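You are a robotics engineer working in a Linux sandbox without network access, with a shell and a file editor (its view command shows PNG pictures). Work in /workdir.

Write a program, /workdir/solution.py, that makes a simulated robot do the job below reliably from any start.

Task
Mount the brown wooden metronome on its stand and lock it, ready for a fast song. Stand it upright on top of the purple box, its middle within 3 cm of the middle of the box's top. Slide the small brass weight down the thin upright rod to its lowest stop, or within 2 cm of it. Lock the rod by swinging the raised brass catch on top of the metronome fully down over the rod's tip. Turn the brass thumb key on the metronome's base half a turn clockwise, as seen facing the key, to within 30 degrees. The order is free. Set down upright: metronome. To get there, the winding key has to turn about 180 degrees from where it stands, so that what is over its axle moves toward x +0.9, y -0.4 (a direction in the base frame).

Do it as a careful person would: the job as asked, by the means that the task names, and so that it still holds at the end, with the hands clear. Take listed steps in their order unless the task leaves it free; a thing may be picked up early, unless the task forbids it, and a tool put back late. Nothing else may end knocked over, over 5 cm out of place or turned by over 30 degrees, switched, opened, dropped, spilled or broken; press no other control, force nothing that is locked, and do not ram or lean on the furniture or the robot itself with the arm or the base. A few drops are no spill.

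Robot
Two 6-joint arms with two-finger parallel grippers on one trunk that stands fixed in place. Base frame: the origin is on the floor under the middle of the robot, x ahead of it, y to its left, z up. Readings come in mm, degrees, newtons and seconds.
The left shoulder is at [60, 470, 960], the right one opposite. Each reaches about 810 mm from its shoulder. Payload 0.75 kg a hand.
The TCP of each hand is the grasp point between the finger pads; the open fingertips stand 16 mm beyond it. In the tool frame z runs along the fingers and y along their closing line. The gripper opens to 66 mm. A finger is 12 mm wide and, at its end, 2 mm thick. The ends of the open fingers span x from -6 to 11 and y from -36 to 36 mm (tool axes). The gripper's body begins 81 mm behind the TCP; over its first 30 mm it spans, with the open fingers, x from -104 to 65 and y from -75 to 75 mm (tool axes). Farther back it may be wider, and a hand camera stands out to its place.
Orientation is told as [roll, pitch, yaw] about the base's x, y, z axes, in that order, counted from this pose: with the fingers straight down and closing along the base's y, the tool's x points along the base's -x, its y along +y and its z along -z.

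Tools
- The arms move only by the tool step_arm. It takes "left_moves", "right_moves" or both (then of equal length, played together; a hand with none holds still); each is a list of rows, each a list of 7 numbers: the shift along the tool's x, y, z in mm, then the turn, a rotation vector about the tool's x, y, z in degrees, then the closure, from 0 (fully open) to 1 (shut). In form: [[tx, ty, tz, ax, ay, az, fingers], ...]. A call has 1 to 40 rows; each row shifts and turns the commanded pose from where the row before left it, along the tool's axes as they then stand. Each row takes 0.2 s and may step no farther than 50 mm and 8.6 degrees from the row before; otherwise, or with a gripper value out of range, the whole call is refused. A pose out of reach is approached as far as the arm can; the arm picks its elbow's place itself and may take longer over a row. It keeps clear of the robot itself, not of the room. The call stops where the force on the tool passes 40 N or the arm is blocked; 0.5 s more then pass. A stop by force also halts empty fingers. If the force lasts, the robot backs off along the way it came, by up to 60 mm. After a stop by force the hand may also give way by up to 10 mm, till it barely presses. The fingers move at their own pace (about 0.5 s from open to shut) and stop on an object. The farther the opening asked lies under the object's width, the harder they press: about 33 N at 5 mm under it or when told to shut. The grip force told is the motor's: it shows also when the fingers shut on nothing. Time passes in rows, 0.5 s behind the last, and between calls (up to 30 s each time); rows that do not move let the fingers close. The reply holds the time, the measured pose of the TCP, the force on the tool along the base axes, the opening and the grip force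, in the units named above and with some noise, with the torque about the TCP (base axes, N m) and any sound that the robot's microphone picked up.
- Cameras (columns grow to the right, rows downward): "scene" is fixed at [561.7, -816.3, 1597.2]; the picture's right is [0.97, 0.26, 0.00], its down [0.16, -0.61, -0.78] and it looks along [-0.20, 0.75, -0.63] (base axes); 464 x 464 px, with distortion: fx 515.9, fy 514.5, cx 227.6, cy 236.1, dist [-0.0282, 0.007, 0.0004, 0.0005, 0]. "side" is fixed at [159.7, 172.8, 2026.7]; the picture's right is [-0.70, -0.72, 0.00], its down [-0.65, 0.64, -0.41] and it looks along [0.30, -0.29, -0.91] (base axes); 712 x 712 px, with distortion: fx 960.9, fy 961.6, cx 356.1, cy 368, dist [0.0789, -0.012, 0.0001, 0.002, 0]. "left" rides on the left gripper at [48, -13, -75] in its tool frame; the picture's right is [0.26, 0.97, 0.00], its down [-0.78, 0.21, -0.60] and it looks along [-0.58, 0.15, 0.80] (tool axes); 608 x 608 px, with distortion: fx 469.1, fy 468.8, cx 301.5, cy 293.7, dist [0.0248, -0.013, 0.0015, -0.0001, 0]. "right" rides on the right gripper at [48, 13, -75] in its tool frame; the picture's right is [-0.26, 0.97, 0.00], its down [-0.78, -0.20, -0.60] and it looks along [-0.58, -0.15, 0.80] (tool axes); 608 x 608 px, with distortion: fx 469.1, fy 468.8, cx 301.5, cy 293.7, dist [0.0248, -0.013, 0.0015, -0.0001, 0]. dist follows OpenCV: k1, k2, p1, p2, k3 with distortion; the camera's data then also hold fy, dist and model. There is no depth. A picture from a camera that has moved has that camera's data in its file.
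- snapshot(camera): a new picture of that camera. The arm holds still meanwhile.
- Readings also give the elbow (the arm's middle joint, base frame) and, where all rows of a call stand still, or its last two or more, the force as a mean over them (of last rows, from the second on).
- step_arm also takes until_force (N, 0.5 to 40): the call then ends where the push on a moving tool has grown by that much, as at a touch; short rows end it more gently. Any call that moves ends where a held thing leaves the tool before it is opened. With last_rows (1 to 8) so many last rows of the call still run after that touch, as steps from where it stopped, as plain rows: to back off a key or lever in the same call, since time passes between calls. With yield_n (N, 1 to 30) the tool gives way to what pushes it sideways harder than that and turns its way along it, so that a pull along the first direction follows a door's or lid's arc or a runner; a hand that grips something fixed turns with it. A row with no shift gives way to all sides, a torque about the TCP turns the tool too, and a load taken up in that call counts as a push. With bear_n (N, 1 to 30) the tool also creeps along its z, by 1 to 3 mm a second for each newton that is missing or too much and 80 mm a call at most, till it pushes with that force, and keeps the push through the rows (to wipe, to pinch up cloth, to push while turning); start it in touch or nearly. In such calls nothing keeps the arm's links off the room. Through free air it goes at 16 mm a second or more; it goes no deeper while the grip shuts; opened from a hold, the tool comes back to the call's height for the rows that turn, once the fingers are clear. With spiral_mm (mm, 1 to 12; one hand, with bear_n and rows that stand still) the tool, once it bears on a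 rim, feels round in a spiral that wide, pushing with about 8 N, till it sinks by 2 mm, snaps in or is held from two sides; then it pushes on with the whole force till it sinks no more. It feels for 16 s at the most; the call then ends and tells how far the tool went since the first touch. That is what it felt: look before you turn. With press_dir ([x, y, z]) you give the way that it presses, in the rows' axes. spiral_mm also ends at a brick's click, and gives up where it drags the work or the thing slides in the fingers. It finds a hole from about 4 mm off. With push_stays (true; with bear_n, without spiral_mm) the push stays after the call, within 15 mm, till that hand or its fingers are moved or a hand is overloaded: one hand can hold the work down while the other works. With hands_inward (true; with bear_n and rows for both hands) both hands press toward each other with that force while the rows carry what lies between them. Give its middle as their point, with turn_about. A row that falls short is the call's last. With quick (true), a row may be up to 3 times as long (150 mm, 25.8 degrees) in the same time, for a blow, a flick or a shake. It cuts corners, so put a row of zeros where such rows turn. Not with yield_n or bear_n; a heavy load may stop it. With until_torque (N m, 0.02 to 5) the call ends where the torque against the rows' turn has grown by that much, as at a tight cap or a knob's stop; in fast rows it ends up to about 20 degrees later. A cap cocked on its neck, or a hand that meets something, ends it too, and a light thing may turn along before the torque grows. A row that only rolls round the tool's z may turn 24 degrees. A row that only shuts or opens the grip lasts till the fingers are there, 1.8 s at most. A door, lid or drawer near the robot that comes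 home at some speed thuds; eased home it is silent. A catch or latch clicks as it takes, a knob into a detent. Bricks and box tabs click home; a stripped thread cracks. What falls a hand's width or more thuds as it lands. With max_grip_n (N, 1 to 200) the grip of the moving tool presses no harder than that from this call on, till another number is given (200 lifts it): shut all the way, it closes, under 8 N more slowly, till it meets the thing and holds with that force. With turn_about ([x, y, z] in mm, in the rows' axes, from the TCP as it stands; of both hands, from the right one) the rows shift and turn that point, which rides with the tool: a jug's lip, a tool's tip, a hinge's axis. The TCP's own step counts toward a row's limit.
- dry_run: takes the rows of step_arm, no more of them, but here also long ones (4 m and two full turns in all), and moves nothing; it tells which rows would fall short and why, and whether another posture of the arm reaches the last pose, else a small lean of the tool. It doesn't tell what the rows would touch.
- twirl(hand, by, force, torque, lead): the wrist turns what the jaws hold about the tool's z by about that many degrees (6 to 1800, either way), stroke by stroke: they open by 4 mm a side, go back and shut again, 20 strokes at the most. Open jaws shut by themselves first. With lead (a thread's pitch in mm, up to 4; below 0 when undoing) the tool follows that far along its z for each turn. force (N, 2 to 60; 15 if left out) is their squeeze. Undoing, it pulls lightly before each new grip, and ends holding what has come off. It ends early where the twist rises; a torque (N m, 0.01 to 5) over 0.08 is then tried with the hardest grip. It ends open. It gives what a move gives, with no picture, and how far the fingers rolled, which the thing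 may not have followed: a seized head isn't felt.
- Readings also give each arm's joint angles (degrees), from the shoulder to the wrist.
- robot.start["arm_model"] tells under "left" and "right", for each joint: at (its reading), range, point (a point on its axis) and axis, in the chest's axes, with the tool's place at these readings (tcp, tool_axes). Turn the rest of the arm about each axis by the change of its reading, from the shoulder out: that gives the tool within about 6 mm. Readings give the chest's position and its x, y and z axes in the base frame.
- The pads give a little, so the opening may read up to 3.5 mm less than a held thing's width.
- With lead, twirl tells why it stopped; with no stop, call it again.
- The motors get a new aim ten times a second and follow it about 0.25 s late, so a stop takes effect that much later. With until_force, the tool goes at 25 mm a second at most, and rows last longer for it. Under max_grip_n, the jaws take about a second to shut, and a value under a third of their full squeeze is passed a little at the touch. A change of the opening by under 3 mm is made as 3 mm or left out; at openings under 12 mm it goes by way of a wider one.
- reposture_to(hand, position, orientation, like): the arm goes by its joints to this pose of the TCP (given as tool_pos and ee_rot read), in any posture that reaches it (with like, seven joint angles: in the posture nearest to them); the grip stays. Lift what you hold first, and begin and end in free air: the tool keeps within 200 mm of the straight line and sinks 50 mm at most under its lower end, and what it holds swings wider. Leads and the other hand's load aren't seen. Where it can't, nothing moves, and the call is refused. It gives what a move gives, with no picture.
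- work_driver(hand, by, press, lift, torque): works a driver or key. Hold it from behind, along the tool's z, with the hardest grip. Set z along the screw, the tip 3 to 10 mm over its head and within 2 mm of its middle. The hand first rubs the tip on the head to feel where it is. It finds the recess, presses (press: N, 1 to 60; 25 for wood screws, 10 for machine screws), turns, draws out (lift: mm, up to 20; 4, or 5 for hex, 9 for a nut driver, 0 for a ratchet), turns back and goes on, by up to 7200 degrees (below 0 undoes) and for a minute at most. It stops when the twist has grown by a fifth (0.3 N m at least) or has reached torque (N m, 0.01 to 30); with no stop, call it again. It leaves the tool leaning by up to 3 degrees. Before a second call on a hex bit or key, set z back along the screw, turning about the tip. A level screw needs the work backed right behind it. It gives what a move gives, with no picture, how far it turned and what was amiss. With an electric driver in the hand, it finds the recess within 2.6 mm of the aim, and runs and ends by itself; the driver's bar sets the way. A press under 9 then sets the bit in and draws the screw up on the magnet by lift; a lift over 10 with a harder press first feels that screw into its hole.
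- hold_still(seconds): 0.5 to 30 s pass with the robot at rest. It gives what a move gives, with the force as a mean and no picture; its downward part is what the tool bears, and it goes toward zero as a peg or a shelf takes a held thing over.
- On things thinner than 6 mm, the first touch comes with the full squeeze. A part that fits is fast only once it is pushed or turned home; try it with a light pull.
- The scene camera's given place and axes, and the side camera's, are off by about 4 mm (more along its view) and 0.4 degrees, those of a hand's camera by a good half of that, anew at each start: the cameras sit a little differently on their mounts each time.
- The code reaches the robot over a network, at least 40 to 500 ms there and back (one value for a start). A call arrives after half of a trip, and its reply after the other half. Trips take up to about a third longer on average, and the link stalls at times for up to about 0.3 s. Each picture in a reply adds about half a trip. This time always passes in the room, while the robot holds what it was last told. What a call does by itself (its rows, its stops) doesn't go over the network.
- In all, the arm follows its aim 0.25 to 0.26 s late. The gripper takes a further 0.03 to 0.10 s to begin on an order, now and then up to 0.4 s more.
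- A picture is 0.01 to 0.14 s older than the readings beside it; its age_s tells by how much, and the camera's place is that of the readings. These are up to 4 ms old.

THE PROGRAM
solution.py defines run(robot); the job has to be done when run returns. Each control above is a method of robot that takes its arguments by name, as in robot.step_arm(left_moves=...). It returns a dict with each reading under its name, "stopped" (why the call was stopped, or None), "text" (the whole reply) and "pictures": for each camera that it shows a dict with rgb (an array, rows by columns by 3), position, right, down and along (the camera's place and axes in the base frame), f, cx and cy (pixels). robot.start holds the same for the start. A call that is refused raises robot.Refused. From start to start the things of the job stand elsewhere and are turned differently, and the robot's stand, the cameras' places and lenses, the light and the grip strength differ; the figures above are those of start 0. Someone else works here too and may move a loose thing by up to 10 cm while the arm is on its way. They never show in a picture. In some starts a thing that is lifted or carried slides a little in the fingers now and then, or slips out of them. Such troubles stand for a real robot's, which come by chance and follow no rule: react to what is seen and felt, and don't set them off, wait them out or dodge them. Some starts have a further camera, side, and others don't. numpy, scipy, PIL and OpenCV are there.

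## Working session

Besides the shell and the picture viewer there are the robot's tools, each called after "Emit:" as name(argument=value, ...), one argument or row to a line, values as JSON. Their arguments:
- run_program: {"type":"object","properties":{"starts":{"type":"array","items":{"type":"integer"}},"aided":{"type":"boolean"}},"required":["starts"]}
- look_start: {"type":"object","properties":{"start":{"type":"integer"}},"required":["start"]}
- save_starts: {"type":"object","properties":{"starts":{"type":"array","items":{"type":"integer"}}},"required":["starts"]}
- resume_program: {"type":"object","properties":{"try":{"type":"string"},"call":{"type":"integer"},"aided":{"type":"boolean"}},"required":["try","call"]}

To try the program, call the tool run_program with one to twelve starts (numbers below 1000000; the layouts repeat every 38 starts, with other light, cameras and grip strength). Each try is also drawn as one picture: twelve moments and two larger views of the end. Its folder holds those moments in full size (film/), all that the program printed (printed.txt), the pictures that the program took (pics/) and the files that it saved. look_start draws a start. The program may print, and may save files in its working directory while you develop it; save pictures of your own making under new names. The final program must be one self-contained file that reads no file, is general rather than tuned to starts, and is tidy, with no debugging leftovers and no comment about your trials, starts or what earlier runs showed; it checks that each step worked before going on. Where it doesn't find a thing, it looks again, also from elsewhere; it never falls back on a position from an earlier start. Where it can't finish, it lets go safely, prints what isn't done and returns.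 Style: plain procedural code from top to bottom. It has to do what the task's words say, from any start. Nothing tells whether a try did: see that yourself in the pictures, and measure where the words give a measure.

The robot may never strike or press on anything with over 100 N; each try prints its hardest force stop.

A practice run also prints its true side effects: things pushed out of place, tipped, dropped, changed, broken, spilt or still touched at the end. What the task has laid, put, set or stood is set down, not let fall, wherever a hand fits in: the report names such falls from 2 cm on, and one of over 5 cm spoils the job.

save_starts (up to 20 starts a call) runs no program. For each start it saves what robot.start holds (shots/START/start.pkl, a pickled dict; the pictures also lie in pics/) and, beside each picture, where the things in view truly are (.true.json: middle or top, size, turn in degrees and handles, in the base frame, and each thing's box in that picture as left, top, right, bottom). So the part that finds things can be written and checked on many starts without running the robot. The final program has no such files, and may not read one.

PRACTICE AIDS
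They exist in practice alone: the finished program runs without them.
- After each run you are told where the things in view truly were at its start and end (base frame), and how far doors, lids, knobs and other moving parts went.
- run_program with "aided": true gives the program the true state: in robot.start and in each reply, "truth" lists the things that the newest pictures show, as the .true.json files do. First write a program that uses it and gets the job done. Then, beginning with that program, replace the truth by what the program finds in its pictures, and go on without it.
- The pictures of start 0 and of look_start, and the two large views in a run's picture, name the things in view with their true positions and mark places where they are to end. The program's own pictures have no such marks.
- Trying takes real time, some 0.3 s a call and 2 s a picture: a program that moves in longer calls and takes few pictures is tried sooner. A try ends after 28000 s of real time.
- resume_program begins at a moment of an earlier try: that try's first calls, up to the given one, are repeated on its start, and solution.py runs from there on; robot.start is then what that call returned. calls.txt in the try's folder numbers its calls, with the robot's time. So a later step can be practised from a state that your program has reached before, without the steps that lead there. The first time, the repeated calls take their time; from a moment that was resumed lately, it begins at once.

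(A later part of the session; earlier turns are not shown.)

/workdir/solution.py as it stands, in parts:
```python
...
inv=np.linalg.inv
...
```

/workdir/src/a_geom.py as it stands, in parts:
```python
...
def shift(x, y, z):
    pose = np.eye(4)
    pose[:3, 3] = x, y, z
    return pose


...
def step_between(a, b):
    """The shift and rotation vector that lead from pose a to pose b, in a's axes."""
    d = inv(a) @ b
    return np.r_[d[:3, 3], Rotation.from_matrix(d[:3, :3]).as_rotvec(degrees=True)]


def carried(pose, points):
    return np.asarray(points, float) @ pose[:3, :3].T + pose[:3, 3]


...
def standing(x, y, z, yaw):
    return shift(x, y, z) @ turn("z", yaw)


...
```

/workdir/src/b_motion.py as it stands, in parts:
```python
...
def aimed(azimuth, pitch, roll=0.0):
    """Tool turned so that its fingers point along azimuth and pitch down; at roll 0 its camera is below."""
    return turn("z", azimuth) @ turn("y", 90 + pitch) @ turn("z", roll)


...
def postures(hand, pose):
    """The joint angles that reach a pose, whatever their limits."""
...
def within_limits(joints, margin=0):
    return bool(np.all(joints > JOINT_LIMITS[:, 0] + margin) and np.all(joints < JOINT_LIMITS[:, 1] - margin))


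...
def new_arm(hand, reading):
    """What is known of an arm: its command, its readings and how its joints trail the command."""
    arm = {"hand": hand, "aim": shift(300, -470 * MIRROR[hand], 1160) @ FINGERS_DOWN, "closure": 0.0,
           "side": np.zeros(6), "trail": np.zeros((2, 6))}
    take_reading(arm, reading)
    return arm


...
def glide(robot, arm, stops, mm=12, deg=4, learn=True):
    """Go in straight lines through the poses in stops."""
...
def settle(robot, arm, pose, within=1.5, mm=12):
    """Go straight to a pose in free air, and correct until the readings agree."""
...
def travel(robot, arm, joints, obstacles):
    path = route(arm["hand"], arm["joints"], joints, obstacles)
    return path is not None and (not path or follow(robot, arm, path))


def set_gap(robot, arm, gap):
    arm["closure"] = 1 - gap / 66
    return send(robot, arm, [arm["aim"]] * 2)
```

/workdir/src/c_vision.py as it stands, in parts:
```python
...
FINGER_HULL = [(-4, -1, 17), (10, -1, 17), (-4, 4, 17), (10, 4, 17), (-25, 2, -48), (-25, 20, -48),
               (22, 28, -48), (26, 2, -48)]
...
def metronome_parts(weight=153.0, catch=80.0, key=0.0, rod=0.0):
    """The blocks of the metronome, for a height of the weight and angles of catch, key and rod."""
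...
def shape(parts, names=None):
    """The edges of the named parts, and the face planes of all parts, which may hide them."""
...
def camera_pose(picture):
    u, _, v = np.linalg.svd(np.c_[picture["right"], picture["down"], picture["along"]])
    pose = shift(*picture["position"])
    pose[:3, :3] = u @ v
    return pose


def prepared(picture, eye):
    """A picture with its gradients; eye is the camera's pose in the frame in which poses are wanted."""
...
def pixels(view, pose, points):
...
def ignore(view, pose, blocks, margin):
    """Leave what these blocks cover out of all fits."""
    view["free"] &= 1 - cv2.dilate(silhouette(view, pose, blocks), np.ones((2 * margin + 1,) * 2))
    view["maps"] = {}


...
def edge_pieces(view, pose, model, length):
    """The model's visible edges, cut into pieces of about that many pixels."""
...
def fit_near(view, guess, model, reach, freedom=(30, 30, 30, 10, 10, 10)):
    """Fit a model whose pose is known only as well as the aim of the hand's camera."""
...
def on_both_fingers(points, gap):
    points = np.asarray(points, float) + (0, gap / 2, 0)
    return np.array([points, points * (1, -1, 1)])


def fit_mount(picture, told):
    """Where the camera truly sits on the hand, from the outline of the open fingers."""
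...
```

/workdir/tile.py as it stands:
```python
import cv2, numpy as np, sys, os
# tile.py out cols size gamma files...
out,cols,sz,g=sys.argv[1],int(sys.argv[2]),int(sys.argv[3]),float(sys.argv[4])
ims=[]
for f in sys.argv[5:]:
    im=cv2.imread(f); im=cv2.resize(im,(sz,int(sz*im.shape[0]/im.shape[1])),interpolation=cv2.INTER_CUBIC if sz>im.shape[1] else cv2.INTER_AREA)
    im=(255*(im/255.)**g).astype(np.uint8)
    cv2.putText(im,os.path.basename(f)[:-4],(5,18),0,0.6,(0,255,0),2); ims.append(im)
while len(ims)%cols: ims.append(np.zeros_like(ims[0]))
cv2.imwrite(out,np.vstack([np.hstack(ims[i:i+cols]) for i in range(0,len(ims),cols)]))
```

```bash
cd /workdir; cat runs/004_start4/pics/011_right.json; echo; cat runs/004_start4/calls.txt | head -20; cat >> src/c_vision.py <<'EOF'


def hand_view(robot, arm):
    """A new picture from the hand, placed in the frame of that arm's readings."""
    picture = robot.snapshot(camera=arm["hand"])["pictures"][arm["hand"]]
    arm["pose"] = camera_pose(picture) @ inv(arm["told mount"])
    if arm["gap"] > 65 and arm["camera"]["share"] < 0.9:
        arm["camera"] = max(arm["camera"], fit_mount(picture, arm["told mount"]), key=lambda fit: fit["share"])
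    view = prepared(picture, arm["pose"] @ arm["camera"]["mount"])
    ignore(view, arm["pose"], on_both_fingers(FINGER_HULL, arm["gap"]), 3)
    return view
EOF
cat > dev/dbg.py <<'EOF'


# ---- development helpers
import pickle, time as _time
LOG = open("log.txt", "w")
def log(*a):
    print(*a, file=LOG, flush=True)
LAST = {}
def spy(robot):
    step, snap = robot.step_arm, robot.snapshot
    def note(r):
        for t in r.get("truth") or []:
            LAST[t["name"]] = t
    def step_arm(**k):
        t = _time.time(); r = step(**k); note(r); LAST["n"] = LAST.get("n", 0) + 1
        h = "left" if "left_moves" in k else "right"
        LAST["r"] = r
        log(f"  #{LAST['n']} t={r['time']} {h} {len(k[h + '_moves'])} rows f={r[h + '_ft_force']} gap={r[h + '_finger_gap']} grip={r[h + '_grip_force']} q={r[h + '_joint angles']}", state(), r["stopped"] or "", r.get("sound") or "")
        return r
    def snapshot(**k):
        r = snap(**k); note(r); LAST["n"] = LAST.get("n", 0) + 1
        log(f"  #{LAST['n']} snap {k}", state())
        return r
    note(robot.start)
    robot.step_arm, robot.snapshot = step_arm, snapshot
def state():
    m = LAST.get("metronome")
    if not m: return ""
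    return f"| M {m['centre']} yaw {m['yaw']} tilt {m['tilt']} " + " ".join(f"{n[0]}={LAST[k]['now']}" for n, k in (("w", "metronome weight"), ("c", "metronome catch"), ("k", "winding key"), ("p", "metronome pendulum")) if k in LAST)
def tru(name):
    t = LAST[name]
    return standing(t["centre"][0], t["centre"][1], t["foot_top_z"][0], t["yaw"])
def save_overlay(view, pose, model):
    im = np.ascontiguousarray((255 * (np.clip(view["rgb"], 0, 255)[:, :, ::-1] / 255.) ** .6).astype(np.uint8))
    for a, b in (pixels(view, pose, edge_pieces(view, pose, model, 6)) * 16).round().astype(int):
        cv2.line(im, tuple(map(int, a)), tuple(map(int, b)), (0, 255, 0), 1, cv2.LINE_AA, 4)
    cv2.imwrite(f"fit_{LAST.get('n', 0):03d}.jpg", im)
def make_arm(robot, hand):
    arm = new_arm(hand, robot.start)
    arm["told mount"] = inv(arm["pose"]) @ camera_pose(robot.start["pictures"][hand])
    arm["camera"] = fit_mount(robot.start["pictures"][hand], arm["told mount"])
    return arm
def tip(x, y, z, pitch, roll=0):
    return shift(x, y, z) @ aimed(90, pitch, roll) @ shift(-8, 0, -16)
def sight(robot, arm, guess, reach, model):
    view = hand_view(robot, arm)
    fit = fit_near(view, guess, model, reach)
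    save_overlay(view, fit["pose"], model)
    log(f"sight share {fit['share']:.2f} len {fit['length']:.0f} change", step_between(guess @ shift(0, 0, 150), fit["pose"] @ shift(0, 0, 150)).round(1), "tip at", carried(inv(fit["pose"]) @ arm["pose"], (8, 0, 16)).round(1))
    return fit["pose"]
def where(arm, met):
    log("tip at", carried(inv(met) @ arm["pose"], (8, 0, 16)).round(1), "trail", arm["trail"].round(1).tolist())
def best_posture(arm, pose):
    return min((q for q in postures(arm["hand"], pose) if within_limits(q)), key=lambda q: abs(q[3]) + abs(q[5]))
EOF
cat > dev/e3.py <<'EOF'
def run(robot):
    spy(robot)
    met, box = tru("metronome"), tru("pedal box")
    obst = [(met, np.array([-55, -75, 0]), np.array([55, 45, 265])), (box, np.array([-48, -75, 0]), np.array([48, 75, 65]))]
    arm = make_arm(robot, "right")
    body = shape(metronome_parts(), ["base", "tower", "scale"])
    P = 40
    travel(robot, arm, best_posture(arm, met @ tip(0, -130, 175, P)), obst); where(arm, met)
    met = sight(robot, arm, met, 80, body)
    glide(robot, arm, [met @ tip(0, -70, 175, P)]); where(arm, met)
    met = sight(robot, arm, met, 30, body)
    set_gap(robot, arm, 12)
    settle(robot, arm, met @ tip(0, -45, 175, P)); where(arm, met)
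    met = sight(robot, arm, met, 30, body)
    settle(robot, arm, met @ tip(0, -28.5, 170, P)); where(arm, met)
    met = sight(robot, arm, met, 30, body)
    for z in (150, 130, 114, 108):
        glide(robot, arm, [met @ tip(0, -28.5, z, P)], 6, learn=False); where(arm, met)
    met = sight(robot, arm, met, 30, body)
    glide(robot, arm, [met @ tip(0, -28.5, 125, P), met @ tip(0, -70, 135, P)], 8); where(arm, met)
    met = sight(robot, arm, met, 30, body)
    set_gap(robot, arm, 0)
    glide(robot, arm, [met @ tip(0, -70, 275, P)]); where(arm, met)
    met = sight(robot, arm, met, 30, body)
    settle(robot, arm, met @ tip(0, 4, 275, P)); where(arm, met)
    met = sight(robot, arm, met, 30, body)
    for y, z in ((3, 250), (-8, 250), (-17, 243), (-24, 232), (-26.5, 224), (-26.5, 220)):
        glide(robot, arm, [met @ tip(0, y, z, P)], 4, learn=False); where(arm, met)
        robot.snapshot(camera="right")
    glide(robot, arm, [met @ tip(0, -30, 245, P), met @ tip(0, -90, 245, P)], 8); where(arm, met)
    met = sight(robot, arm, met, 30, body)
EOF
cat > mk.sh <<'EOF'
#!/bin/bash
# mk.sh files... : src/[a-c] plus given dev files
cd /workdir; cat src/a_geom.py src/b_motion.py src/c_vision.py "$@" > solution.py; python -m py_compile solution.py
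EOF
chmod +x mk.sh; ./mk.sh dev/dbg.py dev/e3.py
```

```text
{"position": [352.4, -385.9, 1150.1], "right": [-0.9669, 0.2006, 0.1577], "down": [0.2095, 0.2712, 0.9395], "along": [0.1457, 0.9414, -0.3043], "f": 469.1, "cx": 301.5, "cy": 293.7, "fy": 468.8, "dist": [0.0248, -0.013, 0.0015, -0.0001, 0], "model": "radial", "age_s": 0.098}
1 3.9 s step_arm
2 4.2 s snapshot
3 10.7 s step_arm
4 10.9 s snapshot
5 17.3 s step_arm
6 17.6 s snapshot
7 23.9 s step_arm
8 24.2 s snapshot
9 26.7 s step_arm
10 27.0 s snapshot
11 33.4 s step_arm
12 33.6 s snapshot
13 42.7 s step_arm
14 44.2 s step_arm
15 44.5 s snapshot
16 50.7 s step_arm
17 56.1 s step_arm
18 56.3 s snapshot
19 60.6 s step_arm
20 60.9 s snapshot
```

Emit:
run_program(
  starts=[4],
  aided=true,
)

```text
start 4: the program ran to its end; ended at 49 s after 35 calls; force stops 0; side effects: none; picture: runs/005_start4/film.png
truly, at the start (base frame, mm): metronome middle [396.0, -116.0, 993.0], turned -30.0 degrees; pedal box middle [571.0, 78.0, 912.0], turned -102.0 degrees; metronome weight middle [382.0, -140.0, 1033.0], slid to 45.0 (shut 0.0, open 90.0); metronome catch middle [388.0, -130.0, 1119.0], turned to 80.0 degrees (shut 0.0, open 80.0); winding key middle [386.0, -182.0, 910.0], turned to -0.0 degrees (shut 0.0, open 360.0); metronome pendulum middle [382.0, -139.0, 1018.0], turned to 0.0 degrees (shut -28.0, open 28.0)
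truly, at the end (base frame, mm): metronome middle [397.0, -114.0, 993.0], turned -30.0 degrees; pedal box middle [571.0, 78.0, 912.0], turned -102.0 degrees; metronome weight middle [383.0, -138.0, 988.0], slid to -0.0 (shut 0.0, open 90.0); metronome catch middle [387.0, -131.0, 1117.0], turned to 67.5 degrees (shut 0.0, open 80.0); winding key middle [387.0, -181.0, 910.0], turned to 0.0 degrees (shut 0.0, open 360.0); metronome pendulum middle [383.0, -137.0, 1018.0], turned to 0.0 degrees (shut -28.0, open 28.0)
truly, parts that move: metronome weight slides from 0 (shut) to 90 (open) mm: 45 at the start, -0 to 45 on the way, -0 at the end; metronome catch turns from 0 (shut) to 80 (open) degrees: 80 at the start, 67.5 to 80 on the way, 67.5 at the end; winding key turns from 0 (shut) to 360 (open) degrees: -0 at the start, -0 to -0 on the way, 0 at the end; metronome pendulum turns from -28 (shut) to 28 (open) degrees: 0 at the start, 0 to 5.7 on the way, 0 at the end
```

```bash
cd /workdir; d=$(ls -dt runs/* | head -1); ls $d; cat $d/log.txt
```

```text
calls.txt
film
film.png
fit_002.jpg
fit_004.jpg
fit_007.jpg
fit_009.jpg
fit_014.jpg
fit_016.jpg
fit_019.jpg
fit_021.jpg
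fit_035.jpg
log.txt
pics
printed.txt
solution.py
  #1 t=4.0 right 16 rows f=[11.3, 4.3, 4.9] gap=66.0 grip=0.0 q=[28.6, -26.2, 0.0, 127.1, 38.1, 40.4, -52.5] | M [396.0, -116.0, 993.0] yaw -30.0 tilt 0 w=45.0 c=80.0 k=-0.0 p=0.0  
tip at [  -2.  -130.7  173.6] trail [[0.0, 0.2, 0.0, 0.0, 0.2, -0.1], [-0.2, 0.0, -0.3, 0.1, 0.0, 0.0]]
  #2 snap {'camera': 'right'} | M [396.0, -116.0, 993.0] yaw -30.0 tilt 0 w=45.0 c=80.0 k=-0.0 p=0.0
sight share 0.87 len 1199 change [ -8.    2.7 -15.1  -4.4  -3.3   4.2] tip at [  -2.4 -136.7  178.2]
  #3 t=6.8 right 7 rows f=[-9.7, -8.5, -5.1] gap=66.0 grip=0.1 q=[36.8, -13.2, 0.0, 115.3, 27.8, 38.7, -44.9] | M [396.0, -116.0, 993.0] yaw -30.0 tilt 0 w=45.0 c=80.0 k=-0.0 p=0.0  
tip at [ -0.2 -72.  174.7] trail [[0.0, 0.2, -0.1, 0.6, 0.2, -0.1], [-0.3, 0.2, -0.3, 0.1, 0.0, -0.3]]
  #4 snap {'camera': 'right'} | M [396.0, -116.0, 993.0] yaw -30.0 tilt 0 w=45.0 c=80.0 k=-0.0 p=0.0
sight share 0.85 len 1016 change [ 3.2 -1.7  3.7 -0.9  0.  -1.5] tip at [ -2.  -71.3 170.2]
  #5 t=9.1 right 2 rows f=[-4.6, -4.2, -0.8] gap=12.1 grip=0.1 q=[36.9, -13.1, 0.0, 115.0, 27.3, 38.9, -44.4] | M [396.0, -116.0, 993.0] yaw -30.0 tilt 0 w=45.0 c=80.0 k=-0.0 p=0.0  
  #6 t=10.7 right 4 rows f=[-8.6, -8.7, -4.0] gap=12.1 grip=0.1 q=[39.2, -8.9, 0.0, 110.2, 23.4, 38.2, -38.6] | M [396.0, -116.0, 993.0] yaw -30.0 tilt 0 w=45.0 c=80.0 k=-0.0 p=0.0  
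tip at [  0.5 -45.9 175.2] trail [[0.0, 0.2, -0.2, 0.5, 0.1, -0.1], [-0.2, 0.3, -0.3, 0.1, 0.0, 0.1]]
  #7 snap {'camera': 'right'} | M [396.0, -116.0, 993.0] yaw -30.0 tilt 0 w=45.0 c=80.0 k=-0.0 p=0.0
sight share 0.96 len 631 change [ 1.5  3.   4.9  1.5 -0.5  1.9] tip at [ -2.8 -48.7 172.1]
  #8 t=12.8 right 3 rows f=[-7.2, -7.1, -1.9] gap=12.1 grip=0.1 q=[39.4, -5.4, 0.0, 107.5, 26.9, 37.1, -42.9] | M [396.0, -116.0, 993.0] yaw -30.0 tilt 0 w=45.0 c=80.0 k=-0.0 p=0.0  
tip at [ -0.7 -27.7 170.4] trail [[0.0, 0.2, 0.0, 0.5, -0.1, 0.1], [-0.3, 0.2, -0.3, 0.1, 0.0, 0.1]]
  #9 snap {'camera': 'right'} | M [396.0, -116.0, 993.0] yaw -30.0 tilt 0 w=45.0 c=80.0 k=0.0 p=0.0
sight share 0.90 len 608 change [-1.2 -5.9 -3.5 -1.4  0.1  3.3] tip at [ -0.9 -22.3 174.4]
  #10 t=15.5 right 6 rows f=[-2.7, 0.2, 2.9] gap=12.1 grip=0.2 q=[37.4, -4.4, 0.0, 110.2, 31.7, 38.0, -50.9] | M [396.0, -116.0, 993.0] yaw -30.0 tilt 0 w=32.7 c=80.0 k=0.0 p=0.4  
tip at [ -1.  -29.6 148.8] trail [[0.0, 0.2, 0.0, 0.5, -0.1, 0.1], [-0.3, 0.2, -0.3, 0.1, 0.0, 0.1]]
  #11 t=17.3 right 5 rows f=[1.7, 0.5, 6.8] gap=12.1 grip=0.1 q=[36.8, -3.5, 0.0, 112.9, 35.0, 34.7, -55.3] | M [396.0, -116.0, 993.0] yaw -30.0 tilt 0 w=15.0 c=80.0 k=0.0 p=2.3  
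tip at [  1.9 -29.5 130.6] trail [[0.0, 0.2, 0.0, 0.5, -0.1, 0.1], [-0.3, 0.2, -0.3, 0.1, 0.0, 0.1]]
  #12 t=18.9 right 4 rows f=[1.1, -0.4, 8.1] gap=12.1 grip=0.2 q=[36.6, -2.6, 0.0, 115.1, 38.0, 32.2, -59.1] | M [396.0, -116.0, 993.0] yaw -30.0 tilt 0 w=0.2 c=80.0 k=0.0 p=4.0  
tip at [  1.7 -29.2 114.3] trail [[0.0, 0.2, 0.0, 0.5, -0.1, 0.1], [-0.3, 0.2, -0.3, 0.1, 0.0, 0.1]]
  #13 t=20.3 right 3 rows f=[2.7, -1.8, 12.5] gap=12.2 grip=0.1 q=[36.4, -2.5, 0.0, 115.6, 39.6, 31.2, -60.2] | M [396.0, -116.0, 993.0] yaw -30.0 tilt 0 w=-0.0 c=80.0 k=0.0 p=5.6  
tip at [  3.3 -28.5 114.1] trail [[0.0, 0.2, 0.0, 0.5, -0.1, 0.1], [-0.3, 0.2, -0.3, 0.1, 0.0, 0.1]]
  #14 snap {'camera': 'right'} | M [396.0, -115.0, 993.0] yaw -30.0 tilt 0 w=-0.0 c=80.0 k=0.0 p=5.7
sight share 0.67 len 813 change [-4.4  6.9  0.5  1.4  0.2 -4.3] tip at [ 10.6 -36.2 114.3]
  #15 t=23.7 right 10 rows f=[10.7, 9.7, -0.3] gap=12.1 grip=0.0 q=[36.9, -11.5, 0.0, 121.3, 34.0, 31.2, -51.6] | M [397.0, -114.0, 993.0] yaw -30.0 tilt 0 w=-0.0 c=80.0 k=0.0 p=0.0  
tip at [ -0.5 -71.  134. ] trail [[-0.0, 0.2, 0.0, 0.5, -0.1, 0.1], [-0.3, 0.2, -0.4, 0.2, -0.0, 0.1]]
  #16 snap {'camera': 'right'} | M [397.0, -114.0, 993.0] yaw -30.0 tilt 0 w=-0.0 c=80.0 k=0.0 p=0.0
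sight share 0.80 len 813 change [ 0.3  1.5  0.2 -0.   0.2 -0.4] tip at [ -0.5 -73.1 134. ]
  #17 t=25.7 right 2 rows f=[9.7, 8.6, -0.3] gap=0.0 grip=21.3 q=[36.9, -11.6, 0.0, 121.4, 34.0, 31.3, -51.6] | M [397.0, -114.0, 993.0] yaw -30.0 tilt 0 w=-0.0 c=80.0 k=0.0 p=0.0  
  #18 t=29.1 right 13 rows f=[-8.6, -6.8, -9.2] gap=0.0 grip=21.6 q=[39.6, -13.0, 0.0, 95.7, 18.1, 55.1, -29.8] | M [397.0, -114.0, 993.0] yaw -30.0 tilt 0 w=-0.0 c=80.0 k=0.0 p=0.0  
tip at [ -1.6 -70.8 273. ] trail [[-0.0, 0.2, -0.1, 0.7, -0.1, 0.1], [-0.4, 0.2, -0.4, 0.2, -0.3, -0.1]]
  #19 snap {'camera': 'right'} | M [397.0, -114.0, 993.0] yaw -30.0 tilt 0 w=-0.0 c=80.0 k=0.0 p=0.0
sight share 0.44 len 309 change [11.  -0.1  2.8  2.4 -0.1 -6.7] tip at [ -4.8 -67.3 273.4]
  #20 t=31.8 right 7 rows f=[-8.6, -11.3, -7.2] gap=0.0 grip=21.4 q=[44.7, -2.7, 0.0, 86.4, 9.1, 48.1, -16.9] | M [397.0, -114.0, 993.0] yaw -30.0 tilt 0 w=-0.0 c=80.0 k=0.0 p=0.0  
tip at [2.000e-01 3.500e+00 2.743e+02] trail [[-0.0, 0.2, -0.1, 0.6, -0.1, 0.1], [-0.3, 0.2, -0.4, 0.2, -0.3, 0.1]]
  #21 snap {'camera': 'right'} | M [397.0, -114.0, 993.0] yaw -30.0 tilt 0 w=-0.0 c=80.0 k=0.0 p=0.0
sight share 0.33 len 132 change [-1.3 23.8 17.7 -2.6 -0.2 -3.3] tip at [  2.9 -25.8 255.7]
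  #22 t=35.2 right 9 rows f=[-8.5, -10.6, -6.5] gap=0.0 grip=20.4 q=[47.7, 3.5, 0.0, 79.1, 1.7, 50.9, -7.6] | M [397.0, -114.0, 993.0] yaw -30.0 tilt 0 w=-0.0 c=80.0 k=0.0 p=0.0  
tip at [ -0.7   2.1 250.1] trail [[-0.0, 0.2, -0.1, 0.6, -0.1, 0.1], [-0.3, 0.2, -0.4, 0.2, -0.3, 0.1]]
  #23 snap {'camera': 'right'} | M [397.0, -114.0, 993.0] yaw -30.0 tilt 0 w=-0.0 c=80.0 k=0.0 p=0.0
  #24 t=37.1 right 4 rows f=[11.3, 14.1, 9.0] gap=0.0 grip=21.3 q=[47.6, 1.5, 0.0, 81.6, 2.0, 50.4, -7.8] | M [397.0, -114.0, 993.0] yaw -30.0 tilt 0 w=-0.0 c=80.0 k=0.0 p=0.0  
tip at [ -1.4  -7.9 249.8] trail [[-0.0, 0.2, -0.1, 0.6, -0.1, 0.1], [-0.3, 0.2, -0.4, 0.2, -0.3, 0.1]]
  #25 snap {'camera': 'right'} | M [397.0, -114.0, 993.0] yaw -30.0 tilt 0 w=-0.0 c=80.0 k=0.0 p=0.0
  #26 t=39.1 right 4 rows f=[10.2, 13.2, 8.0] gap=0.0 grip=21.3 q=[47.3, -0.5, 0.0, 85.3, 2.3, 48.7, -8.2] | M [397.0, -114.0, 993.0] yaw -30.0 tilt 0 w=-0.0 c=80.0 k=0.0 p=0.0  
tip at [ -1.2 -17.2 242.9] trail [[-0.0, 0.2, -0.1, 0.6, -0.1, 0.1], [-0.3, 0.2, -0.4, 0.2, -0.3, 0.1]]
  #27 snap {'camera': 'right'} | M [397.0, -114.0, 993.0] yaw -30.0 tilt 0 w=-0.0 c=80.0 k=0.0 p=0.0
  #28 t=41.3 right 5 rows f=[10.6, 12.6, 8.0] gap=0.0 grip=21.5 q=[47.0, -2.1, 0.0, 89.0, 2.7, 46.5, -8.7] | M [397.0, -114.0, 993.0] yaw -30.0 tilt 0 w=-0.0 c=80.0 k=0.0 p=0.0  
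tip at [ -1.  -23.5 232.4] trail [[-0.0, 0.2, -0.1, 0.6, -0.1, 0.1], [-0.3, 0.2, -0.4, 0.2, -0.3, 0.1]]
  #29 snap {'camera': 'right'} | M [397.0, -114.0, 993.0] yaw -30.0 tilt 0 w=-0.0 c=80.0 k=0.0 p=0.0
  #30 t=43.3 right 4 rows f=[10.1, 12.7, 7.8] gap=0.0 grip=21.3 q=[46.9, -2.9, 0.0, 91.1, 3.0, 44.7, -9.1] | M [397.0, -114.0, 993.0] yaw -30.0 tilt 0 w=-0.0 c=77.2 k=0.0 p=0.0  
tip at [ -1.  -26.  227.4] trail [[-0.0, 0.2, -0.1, 0.6, -0.1, 0.1], [-0.3, 0.2, -0.4, 0.2, -0.3, 0.1]]
  #31 snap {'camera': 'right'} | M [397.0, -114.0, 993.0] yaw -30.0 tilt 0 w=-0.0 c=77.1 k=0.0 p=0.0
  #32 t=45.0 right 3 rows f=[1.3, 2.7, 3.7] gap=0.0 grip=21.2 q=[46.9, -3.2, 0.0, 92.2, 3.0, 43.6, -9.3] | M [397.0, -114.0, 993.0] yaw -30.0 tilt 0 w=-0.0 c=69.4 k=0.0 p=0.0  
tip at [ -1.3 -26.4 224.4] trail [[-0.0, 0.2, -0.1, 0.6, -0.1, 0.1], [-0.3, 0.2, -0.4, 0.2, -0.3, 0.1]]
  #33 snap {'camera': 'right'} | M [397.0, -114.0, 993.0] yaw -30.0 tilt 0 w=-0.0 c=69.3 k=0.0 p=0.0
  #34 t=48.6 right 12 rows f=[9.7, 11.2, 5.2] gap=0.0 grip=21.3 q=[45.9, -14.0, 0.0, 98.3, 3.7, 49.1, -10.3] | M [397.0, -114.0, 993.0] yaw -30.0 tilt 0 w=-0.0 c=67.5 k=0.0 p=0.0  
tip at [ -1.2 -89.4 245.4] trail [[-0.2, 0.2, -0.1, 0.6, -0.1, -0.2], [-0.3, 0.2, -0.3, 0.3, -0.4, 0.1]]
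  #35 snap {'camera': 'right'} | M [397.0, -114.0, 993.0] yaw -30.0 tilt 0 w=-0.0 c=67.5 k=0.0 p=0.0
sight share 0.64 len 464 change [  7.  -17.4   6.4  -1.    0.2  -5.3] tip at [ -2.  -74.7 237.9]
```

```bash
cd /workdir; d=runs/005_start4; ls -l --time-style=full-iso $d $d/pics | awk '{print $7, $9}' | sort | head -70 | tr '\n' ' '; python tile.py pics/t.png 3 560 1 $d/fit_*.jpg
```

```text
          00:00:00.000000000 000_left.json 00:00:00.000000000 000_left.png 00:00:00.000000000 000_right.json 00:00:00.000000000 000_right.png 00:00:00.000000000 000_scene.json 00:00:00.000000000 000_scene.png 00:00:00.000000000 000_side.json 00:00:00.000000000 000_side.png 00:00:00.000000000 002_right.json 00:00:00.000000000 002_right.png 00:00:00.000000000 005_right.json 00:00:00.000000000 005_right.png 00:00:00.000000000 008_right.json 00:00:00.000000000 008_right.png 00:00:00.000000000 011_right.json 00:00:00.000000000 011_right.png 00:00:00.000000000 017_right.json 00:00:00.000000000 017_right.png 00:00:00.000000000 019_right.json 00:00:00.000000000 019_right.png 00:00:00.000000000 024_right.json 00:00:00.000000000 024_right.png 00:00:00.000000000 026_right.json 00:00:00.000000000 026_right.png 00:00:00.000000000 029_right.json 00:00:00.000000000 029_right.png 00:00:00.000000000 031_right.json 00:00:00.000000000 031_right.png 00:00:00.000000000 033_right.json 00:00:00.000000000 033_right.png 00:00:00.000000000 036_right.json 00:00:00.000000000 036_right.png 00:00:00.000000000 038_right.json 00:00:00.000000000 038_right.png 00:00:00.000000000 040_right.json 00:00:00.000000000 040_right.png 00:00:00.000000000 043_right.json 00:00:00.000000000 043_right.png 00:00:00.000000000 calls.txt 00:00:00.000000000 film.png 12:13:38.088336426 solution.py 12:13:38.611092245 printed.txt 12:13:48.703750674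 fit_002.jpg 12:13:55.112753375 fit_004.jpg 12:14:02.000279568 fit_007.jpg 12:14:06.506062352 fit_009.jpg 12:14:23.611304751 fit_014.jpg 12:14:31.488831989 fit_016.jpg 12:14:41.942184216 fit_019.jpg 12:14:48.545813756 fit_021.jpg 12:15:25.540316052 pics 12:15:25.755043182 fit_035.jpg 12:15:25.755043182 log.txt 12:15:51.431609140 film 
```

View /workdir/pics/t.png

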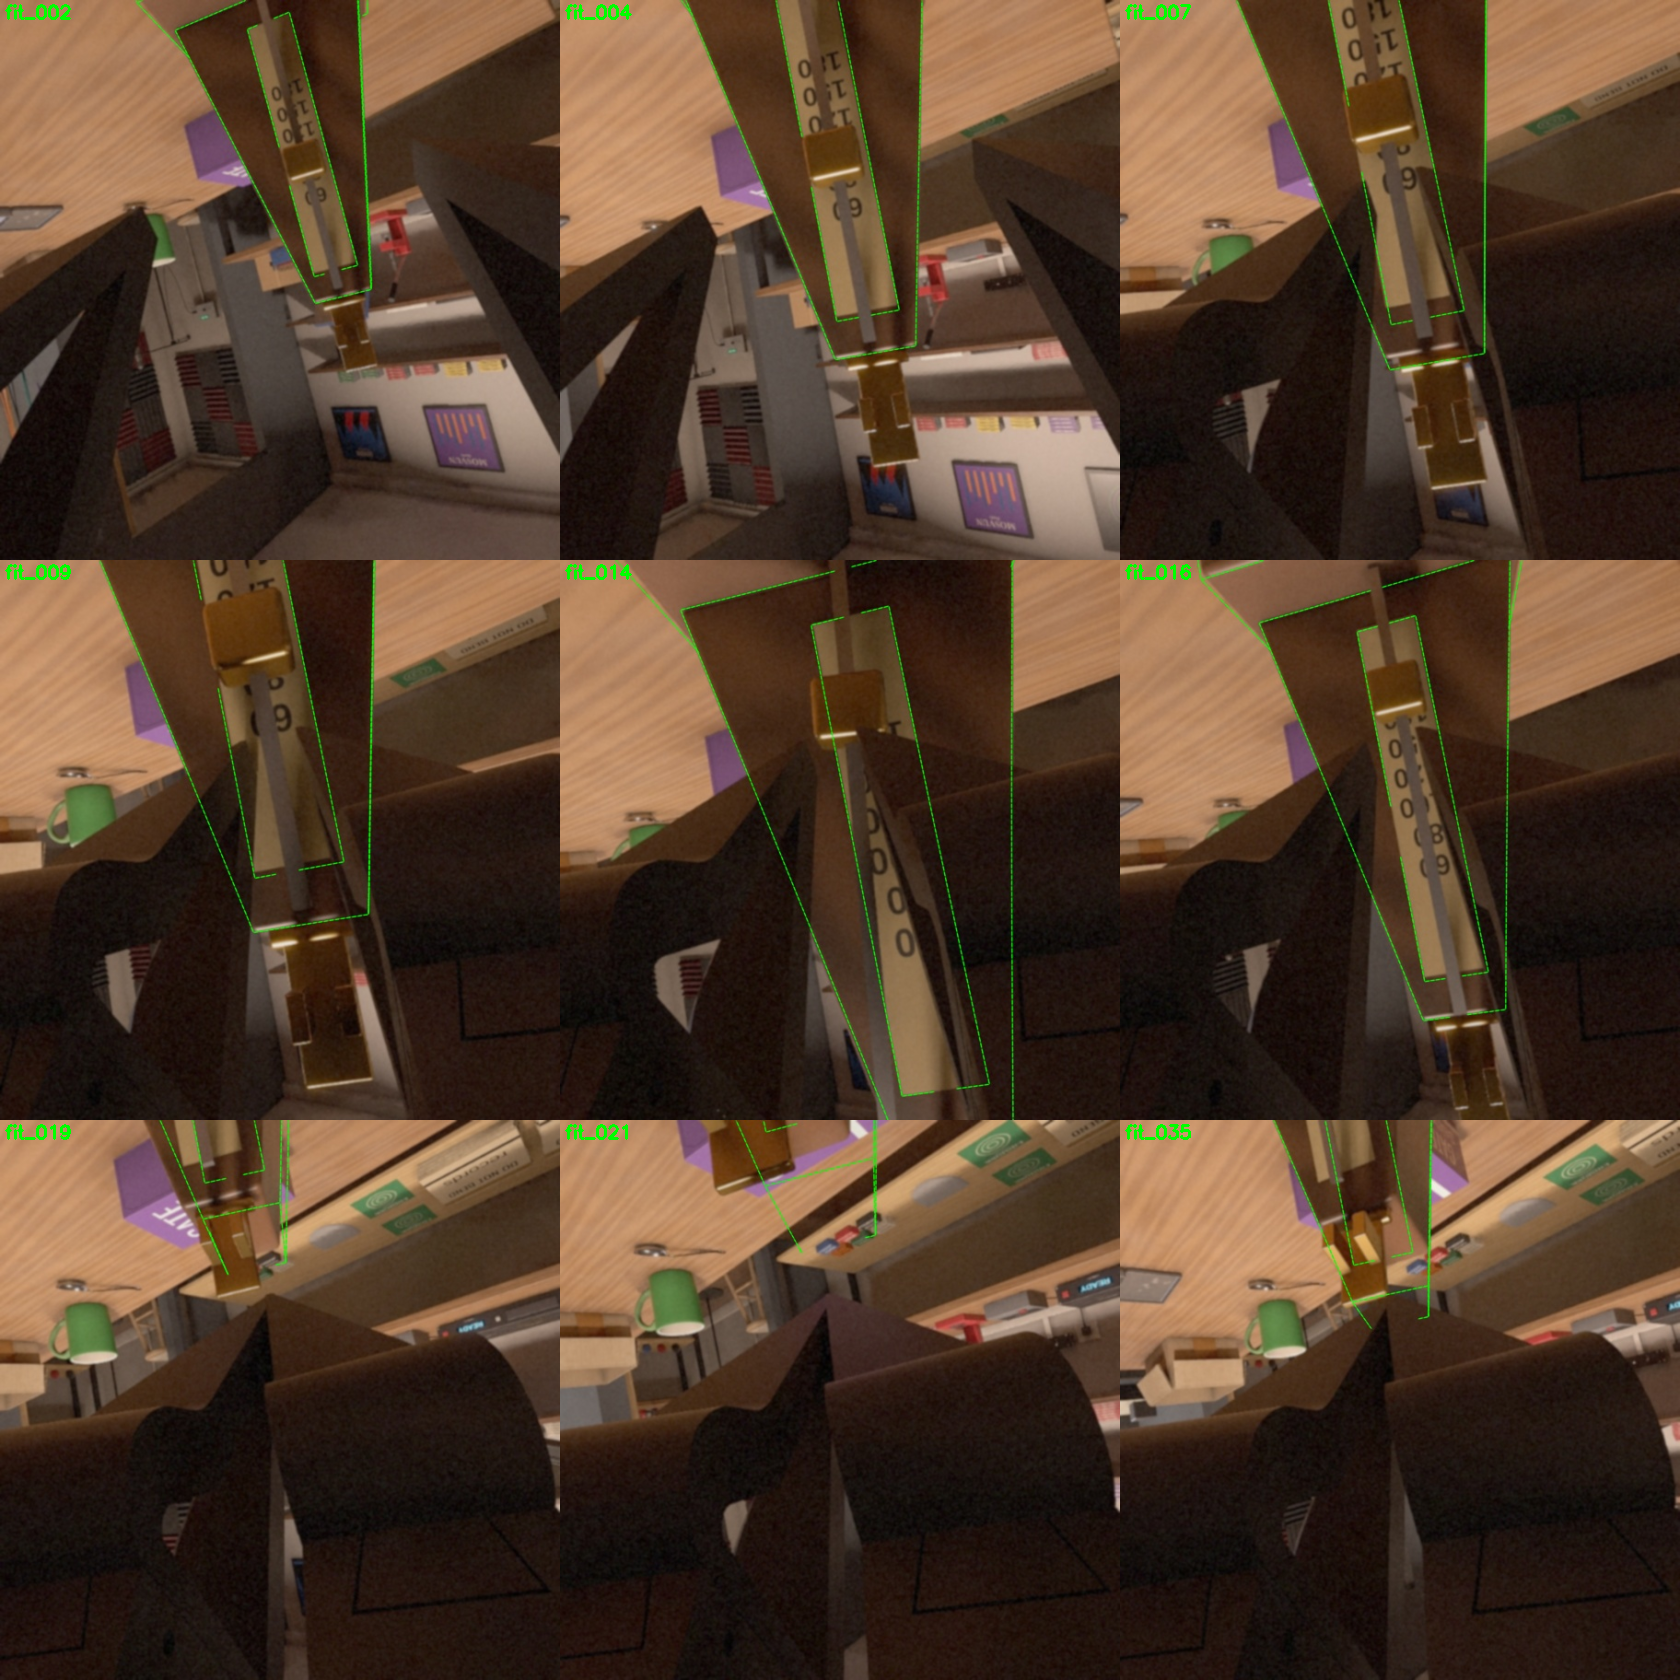

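```bash
cd /workdir; ls runs/004_start4; cat runs/004_start4/printed.txt | head -40; python - <<'EOF'
import pickle
d=pickle.load(open('dev/init2.pkl','rb')); print(type(d),len(d)); k=list(d)[0]; print(k,d[k] if isinstance(d,dict) else '')
EOF
```

```text
calls.txt
film
film.png
log.pkl
pics
printed.txt
solution.py
[[-2.5600e-01 -7.7500e-01 -5.7700e-01  4.8074e+01]
 [ 9.6700e-01 -2.0600e-01 -1.5200e-01  1.2737e+01]
 [-1.0000e-03 -5.9700e-01  8.0200e-01 -7.4189e+01]
 [ 0.0000e+00  0.0000e+00  0.0000e+00  1.0000e+00]]
t 3.9 right 16 rows q [ 71.  -8.   0.  82. -13.  73. 111.] lag [-0.4  0.1  0.  -1.   0.4 -0.2 -0.1] dp [-2.  -1.7 -6.2]
t 10.7 right 28 rows q [  24.  -15.    0.   98.   10.   66. -110.] lag [-0.2  0.   0.  -0.8  0.5 -0.  -0. ] dp [-2.4 -1.  -4.8]
t 17.3 right 27 rows q [ 81.  23.   0.  79. -35.  86. 103.] lag [-0.1 -0.   0.  -1.3 -0.1  0.2 -0.1] dp [-1.2 -4.5 -5.9]
t 23.9 right 27 rows q [  9.  -9.   0.  97.  36.  87. -81.] lag [-0.3  0.2  0.  -0.8  0.8  0.3 -0.2] dp [-2.2 -0.9 -4.2]
t 26.7 right 8 rows q [  12.  -11.    0.  135.   56.   51. -100.] lag [ 0.2 -1.5  0.   0.4  0.6 -0.4  0.1] dp [ 0.9 -1.4 -6.9]
t 33.4 right 27 rows q [  88.   -4.    0.  122.  127.  -83. -152.] lag [-0.2  0.1  0.  -1.2 -0.   0.2 -0.2] dp [-1.4 -5.5 -3.9]
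t 44.2 right 44 rows q [ 48. -29.   0. 160.  -8. -19.   6.] lag [-0.3  0.6  0.   0.  -1.2 -0.4  1.1] dp [-1.  -0.4  2.4]
t 50.7 right 26 rows q [  0. -20.   0.  92.  -0. 108.   0.] lag [-0.2  0.4  0.  -1.   0.2  0.5  0. ] dp [-1.8  0.3 -2.8]
[[ 2.5700e-01 -7.7600e-01 -5.7700e-01  4.7573e+01]
 [ 9.6700e-01  2.0500e-01  1.5500e-01 -1.3014e+01]
 [-2.0000e-03 -5.9700e-01  8.0200e-01 -7.5329e+01]
 [ 0.0000e+00  0.0000e+00  0.0000e+00  1.0000e+00]]
t 56.1 left 23 rows q [ 79.  20.   0.  75. -50.  72. -10.] lag [-0.  -0.4  0.  -0.6  0.  -0.4 -0.3] dp [-0.3  2.3 -6.8]
t 60.6 left 17 rows q [  38.   36.    0.   41.   30.   72. -135.] lag [-0.2  0.1  0.  -1.   0.3 -0.1  0.4] dp [-3.   0.2 -5.8]
t 64.0 left 11 rows q [ 72.  13.   0.  72. -33.  75. -32.] lag [-0.1 -2.2  0.  -0.  -0.1  0.3  0.3] dp [  0.7  -6.9 -17.8]
t 67.6 left 12 rows q [ 40.  18.   0. 100. -61. -37. -40.] lag [-0.2 -0.1  0.   0.3  0.9 -0.6 -0.3] dp [-1.6 -1.5 -1. ]
t 72.0 left 16 rows q [ 66.   8.   0. 107. -26.  16.  31.] lag [-0.2 -0.2  0.  -0.7  1.3 -0.  -1.1] dp [-1.5  2.4 -5.8]
t 75.4 left 11 rows q [ 55.   9.   0. 103.  66.  30.   9.] lag [-0.4 -0.   0.  -0.5  0.5  0.4 -0.1] dp [-2.   1.1 -4.6]
t 78.8 left 11 rows q [ 82.   9.   0.  88. 136. -33. -38.] lag [ 0.2 -0.1  0.  -0.9  0.1 -0.5  0.1] dp [ 0.1  1.7 -6.3]
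t 86.0 left 30 rows q [ -0. -18.   0.  91.   0. 108.  -0.] lag [ 0.3 -1.2  0.   0.  -0.4  0.4  0.5] dp [ 5.3 -0.3 -5. ]
<class 'tuple'> 2
{'bx': 55, 'by': np.float64(44.646314166999645), 'bz': np.float64(60.43340335965128), 'tb': np.float64(49.715705383890565), 'tt': np.float64(14.712049633948867), 'tf': np.float64(-14.523815148630904), 'tk': np.float64(40.13345549056153), 'tz': np.float64(222.40926836477428), 'px': np.float64(11.484979128203216), 'p0': np.float64(75.12498838957528), 'p1': np.float64(208.73317813427366), 'wx': np.float64(8.938106271003079), 'wy0': np.float64(-33.81111324465232), 'wy1': np.float64(-22.923901173985726), 'wz': np.float64(7.890528403510067), 'wc': np.float64(153.46022922706473), 'kx': np.float64(25.701852053688143), 'kz': np.float64(30.33389774026419), 'kw': np.float64(13.120153700064082), 'kt': np.float64(2.351281128276937), 'k0': np.float64(-72.4469386676806), 'k1': np.float64(-57.192752349709416), 'rx': np.float64(2.233258820393935), 'r1': np.float64(219.848604250703), 'ry': np.float64(-26.90932434288831), 'cx': np.float64(8.35385279934612), 'cl': np.float64(41.447858544680706), 'cy': np.float64(-9.146420885175198), 'cz': np.float64(223.08844139865244), 'ct': np.float64(0.8203792387021736), 'f0': np.float64(13.408860827677866), 'f1': np.float64(24.62861369538657), 'fd': np.float64(14.980464516418195), 'fi': np.float64(3.6855102782631595), 'fo': np.float64(7.371177368256674), 'py': 0.6} 
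```

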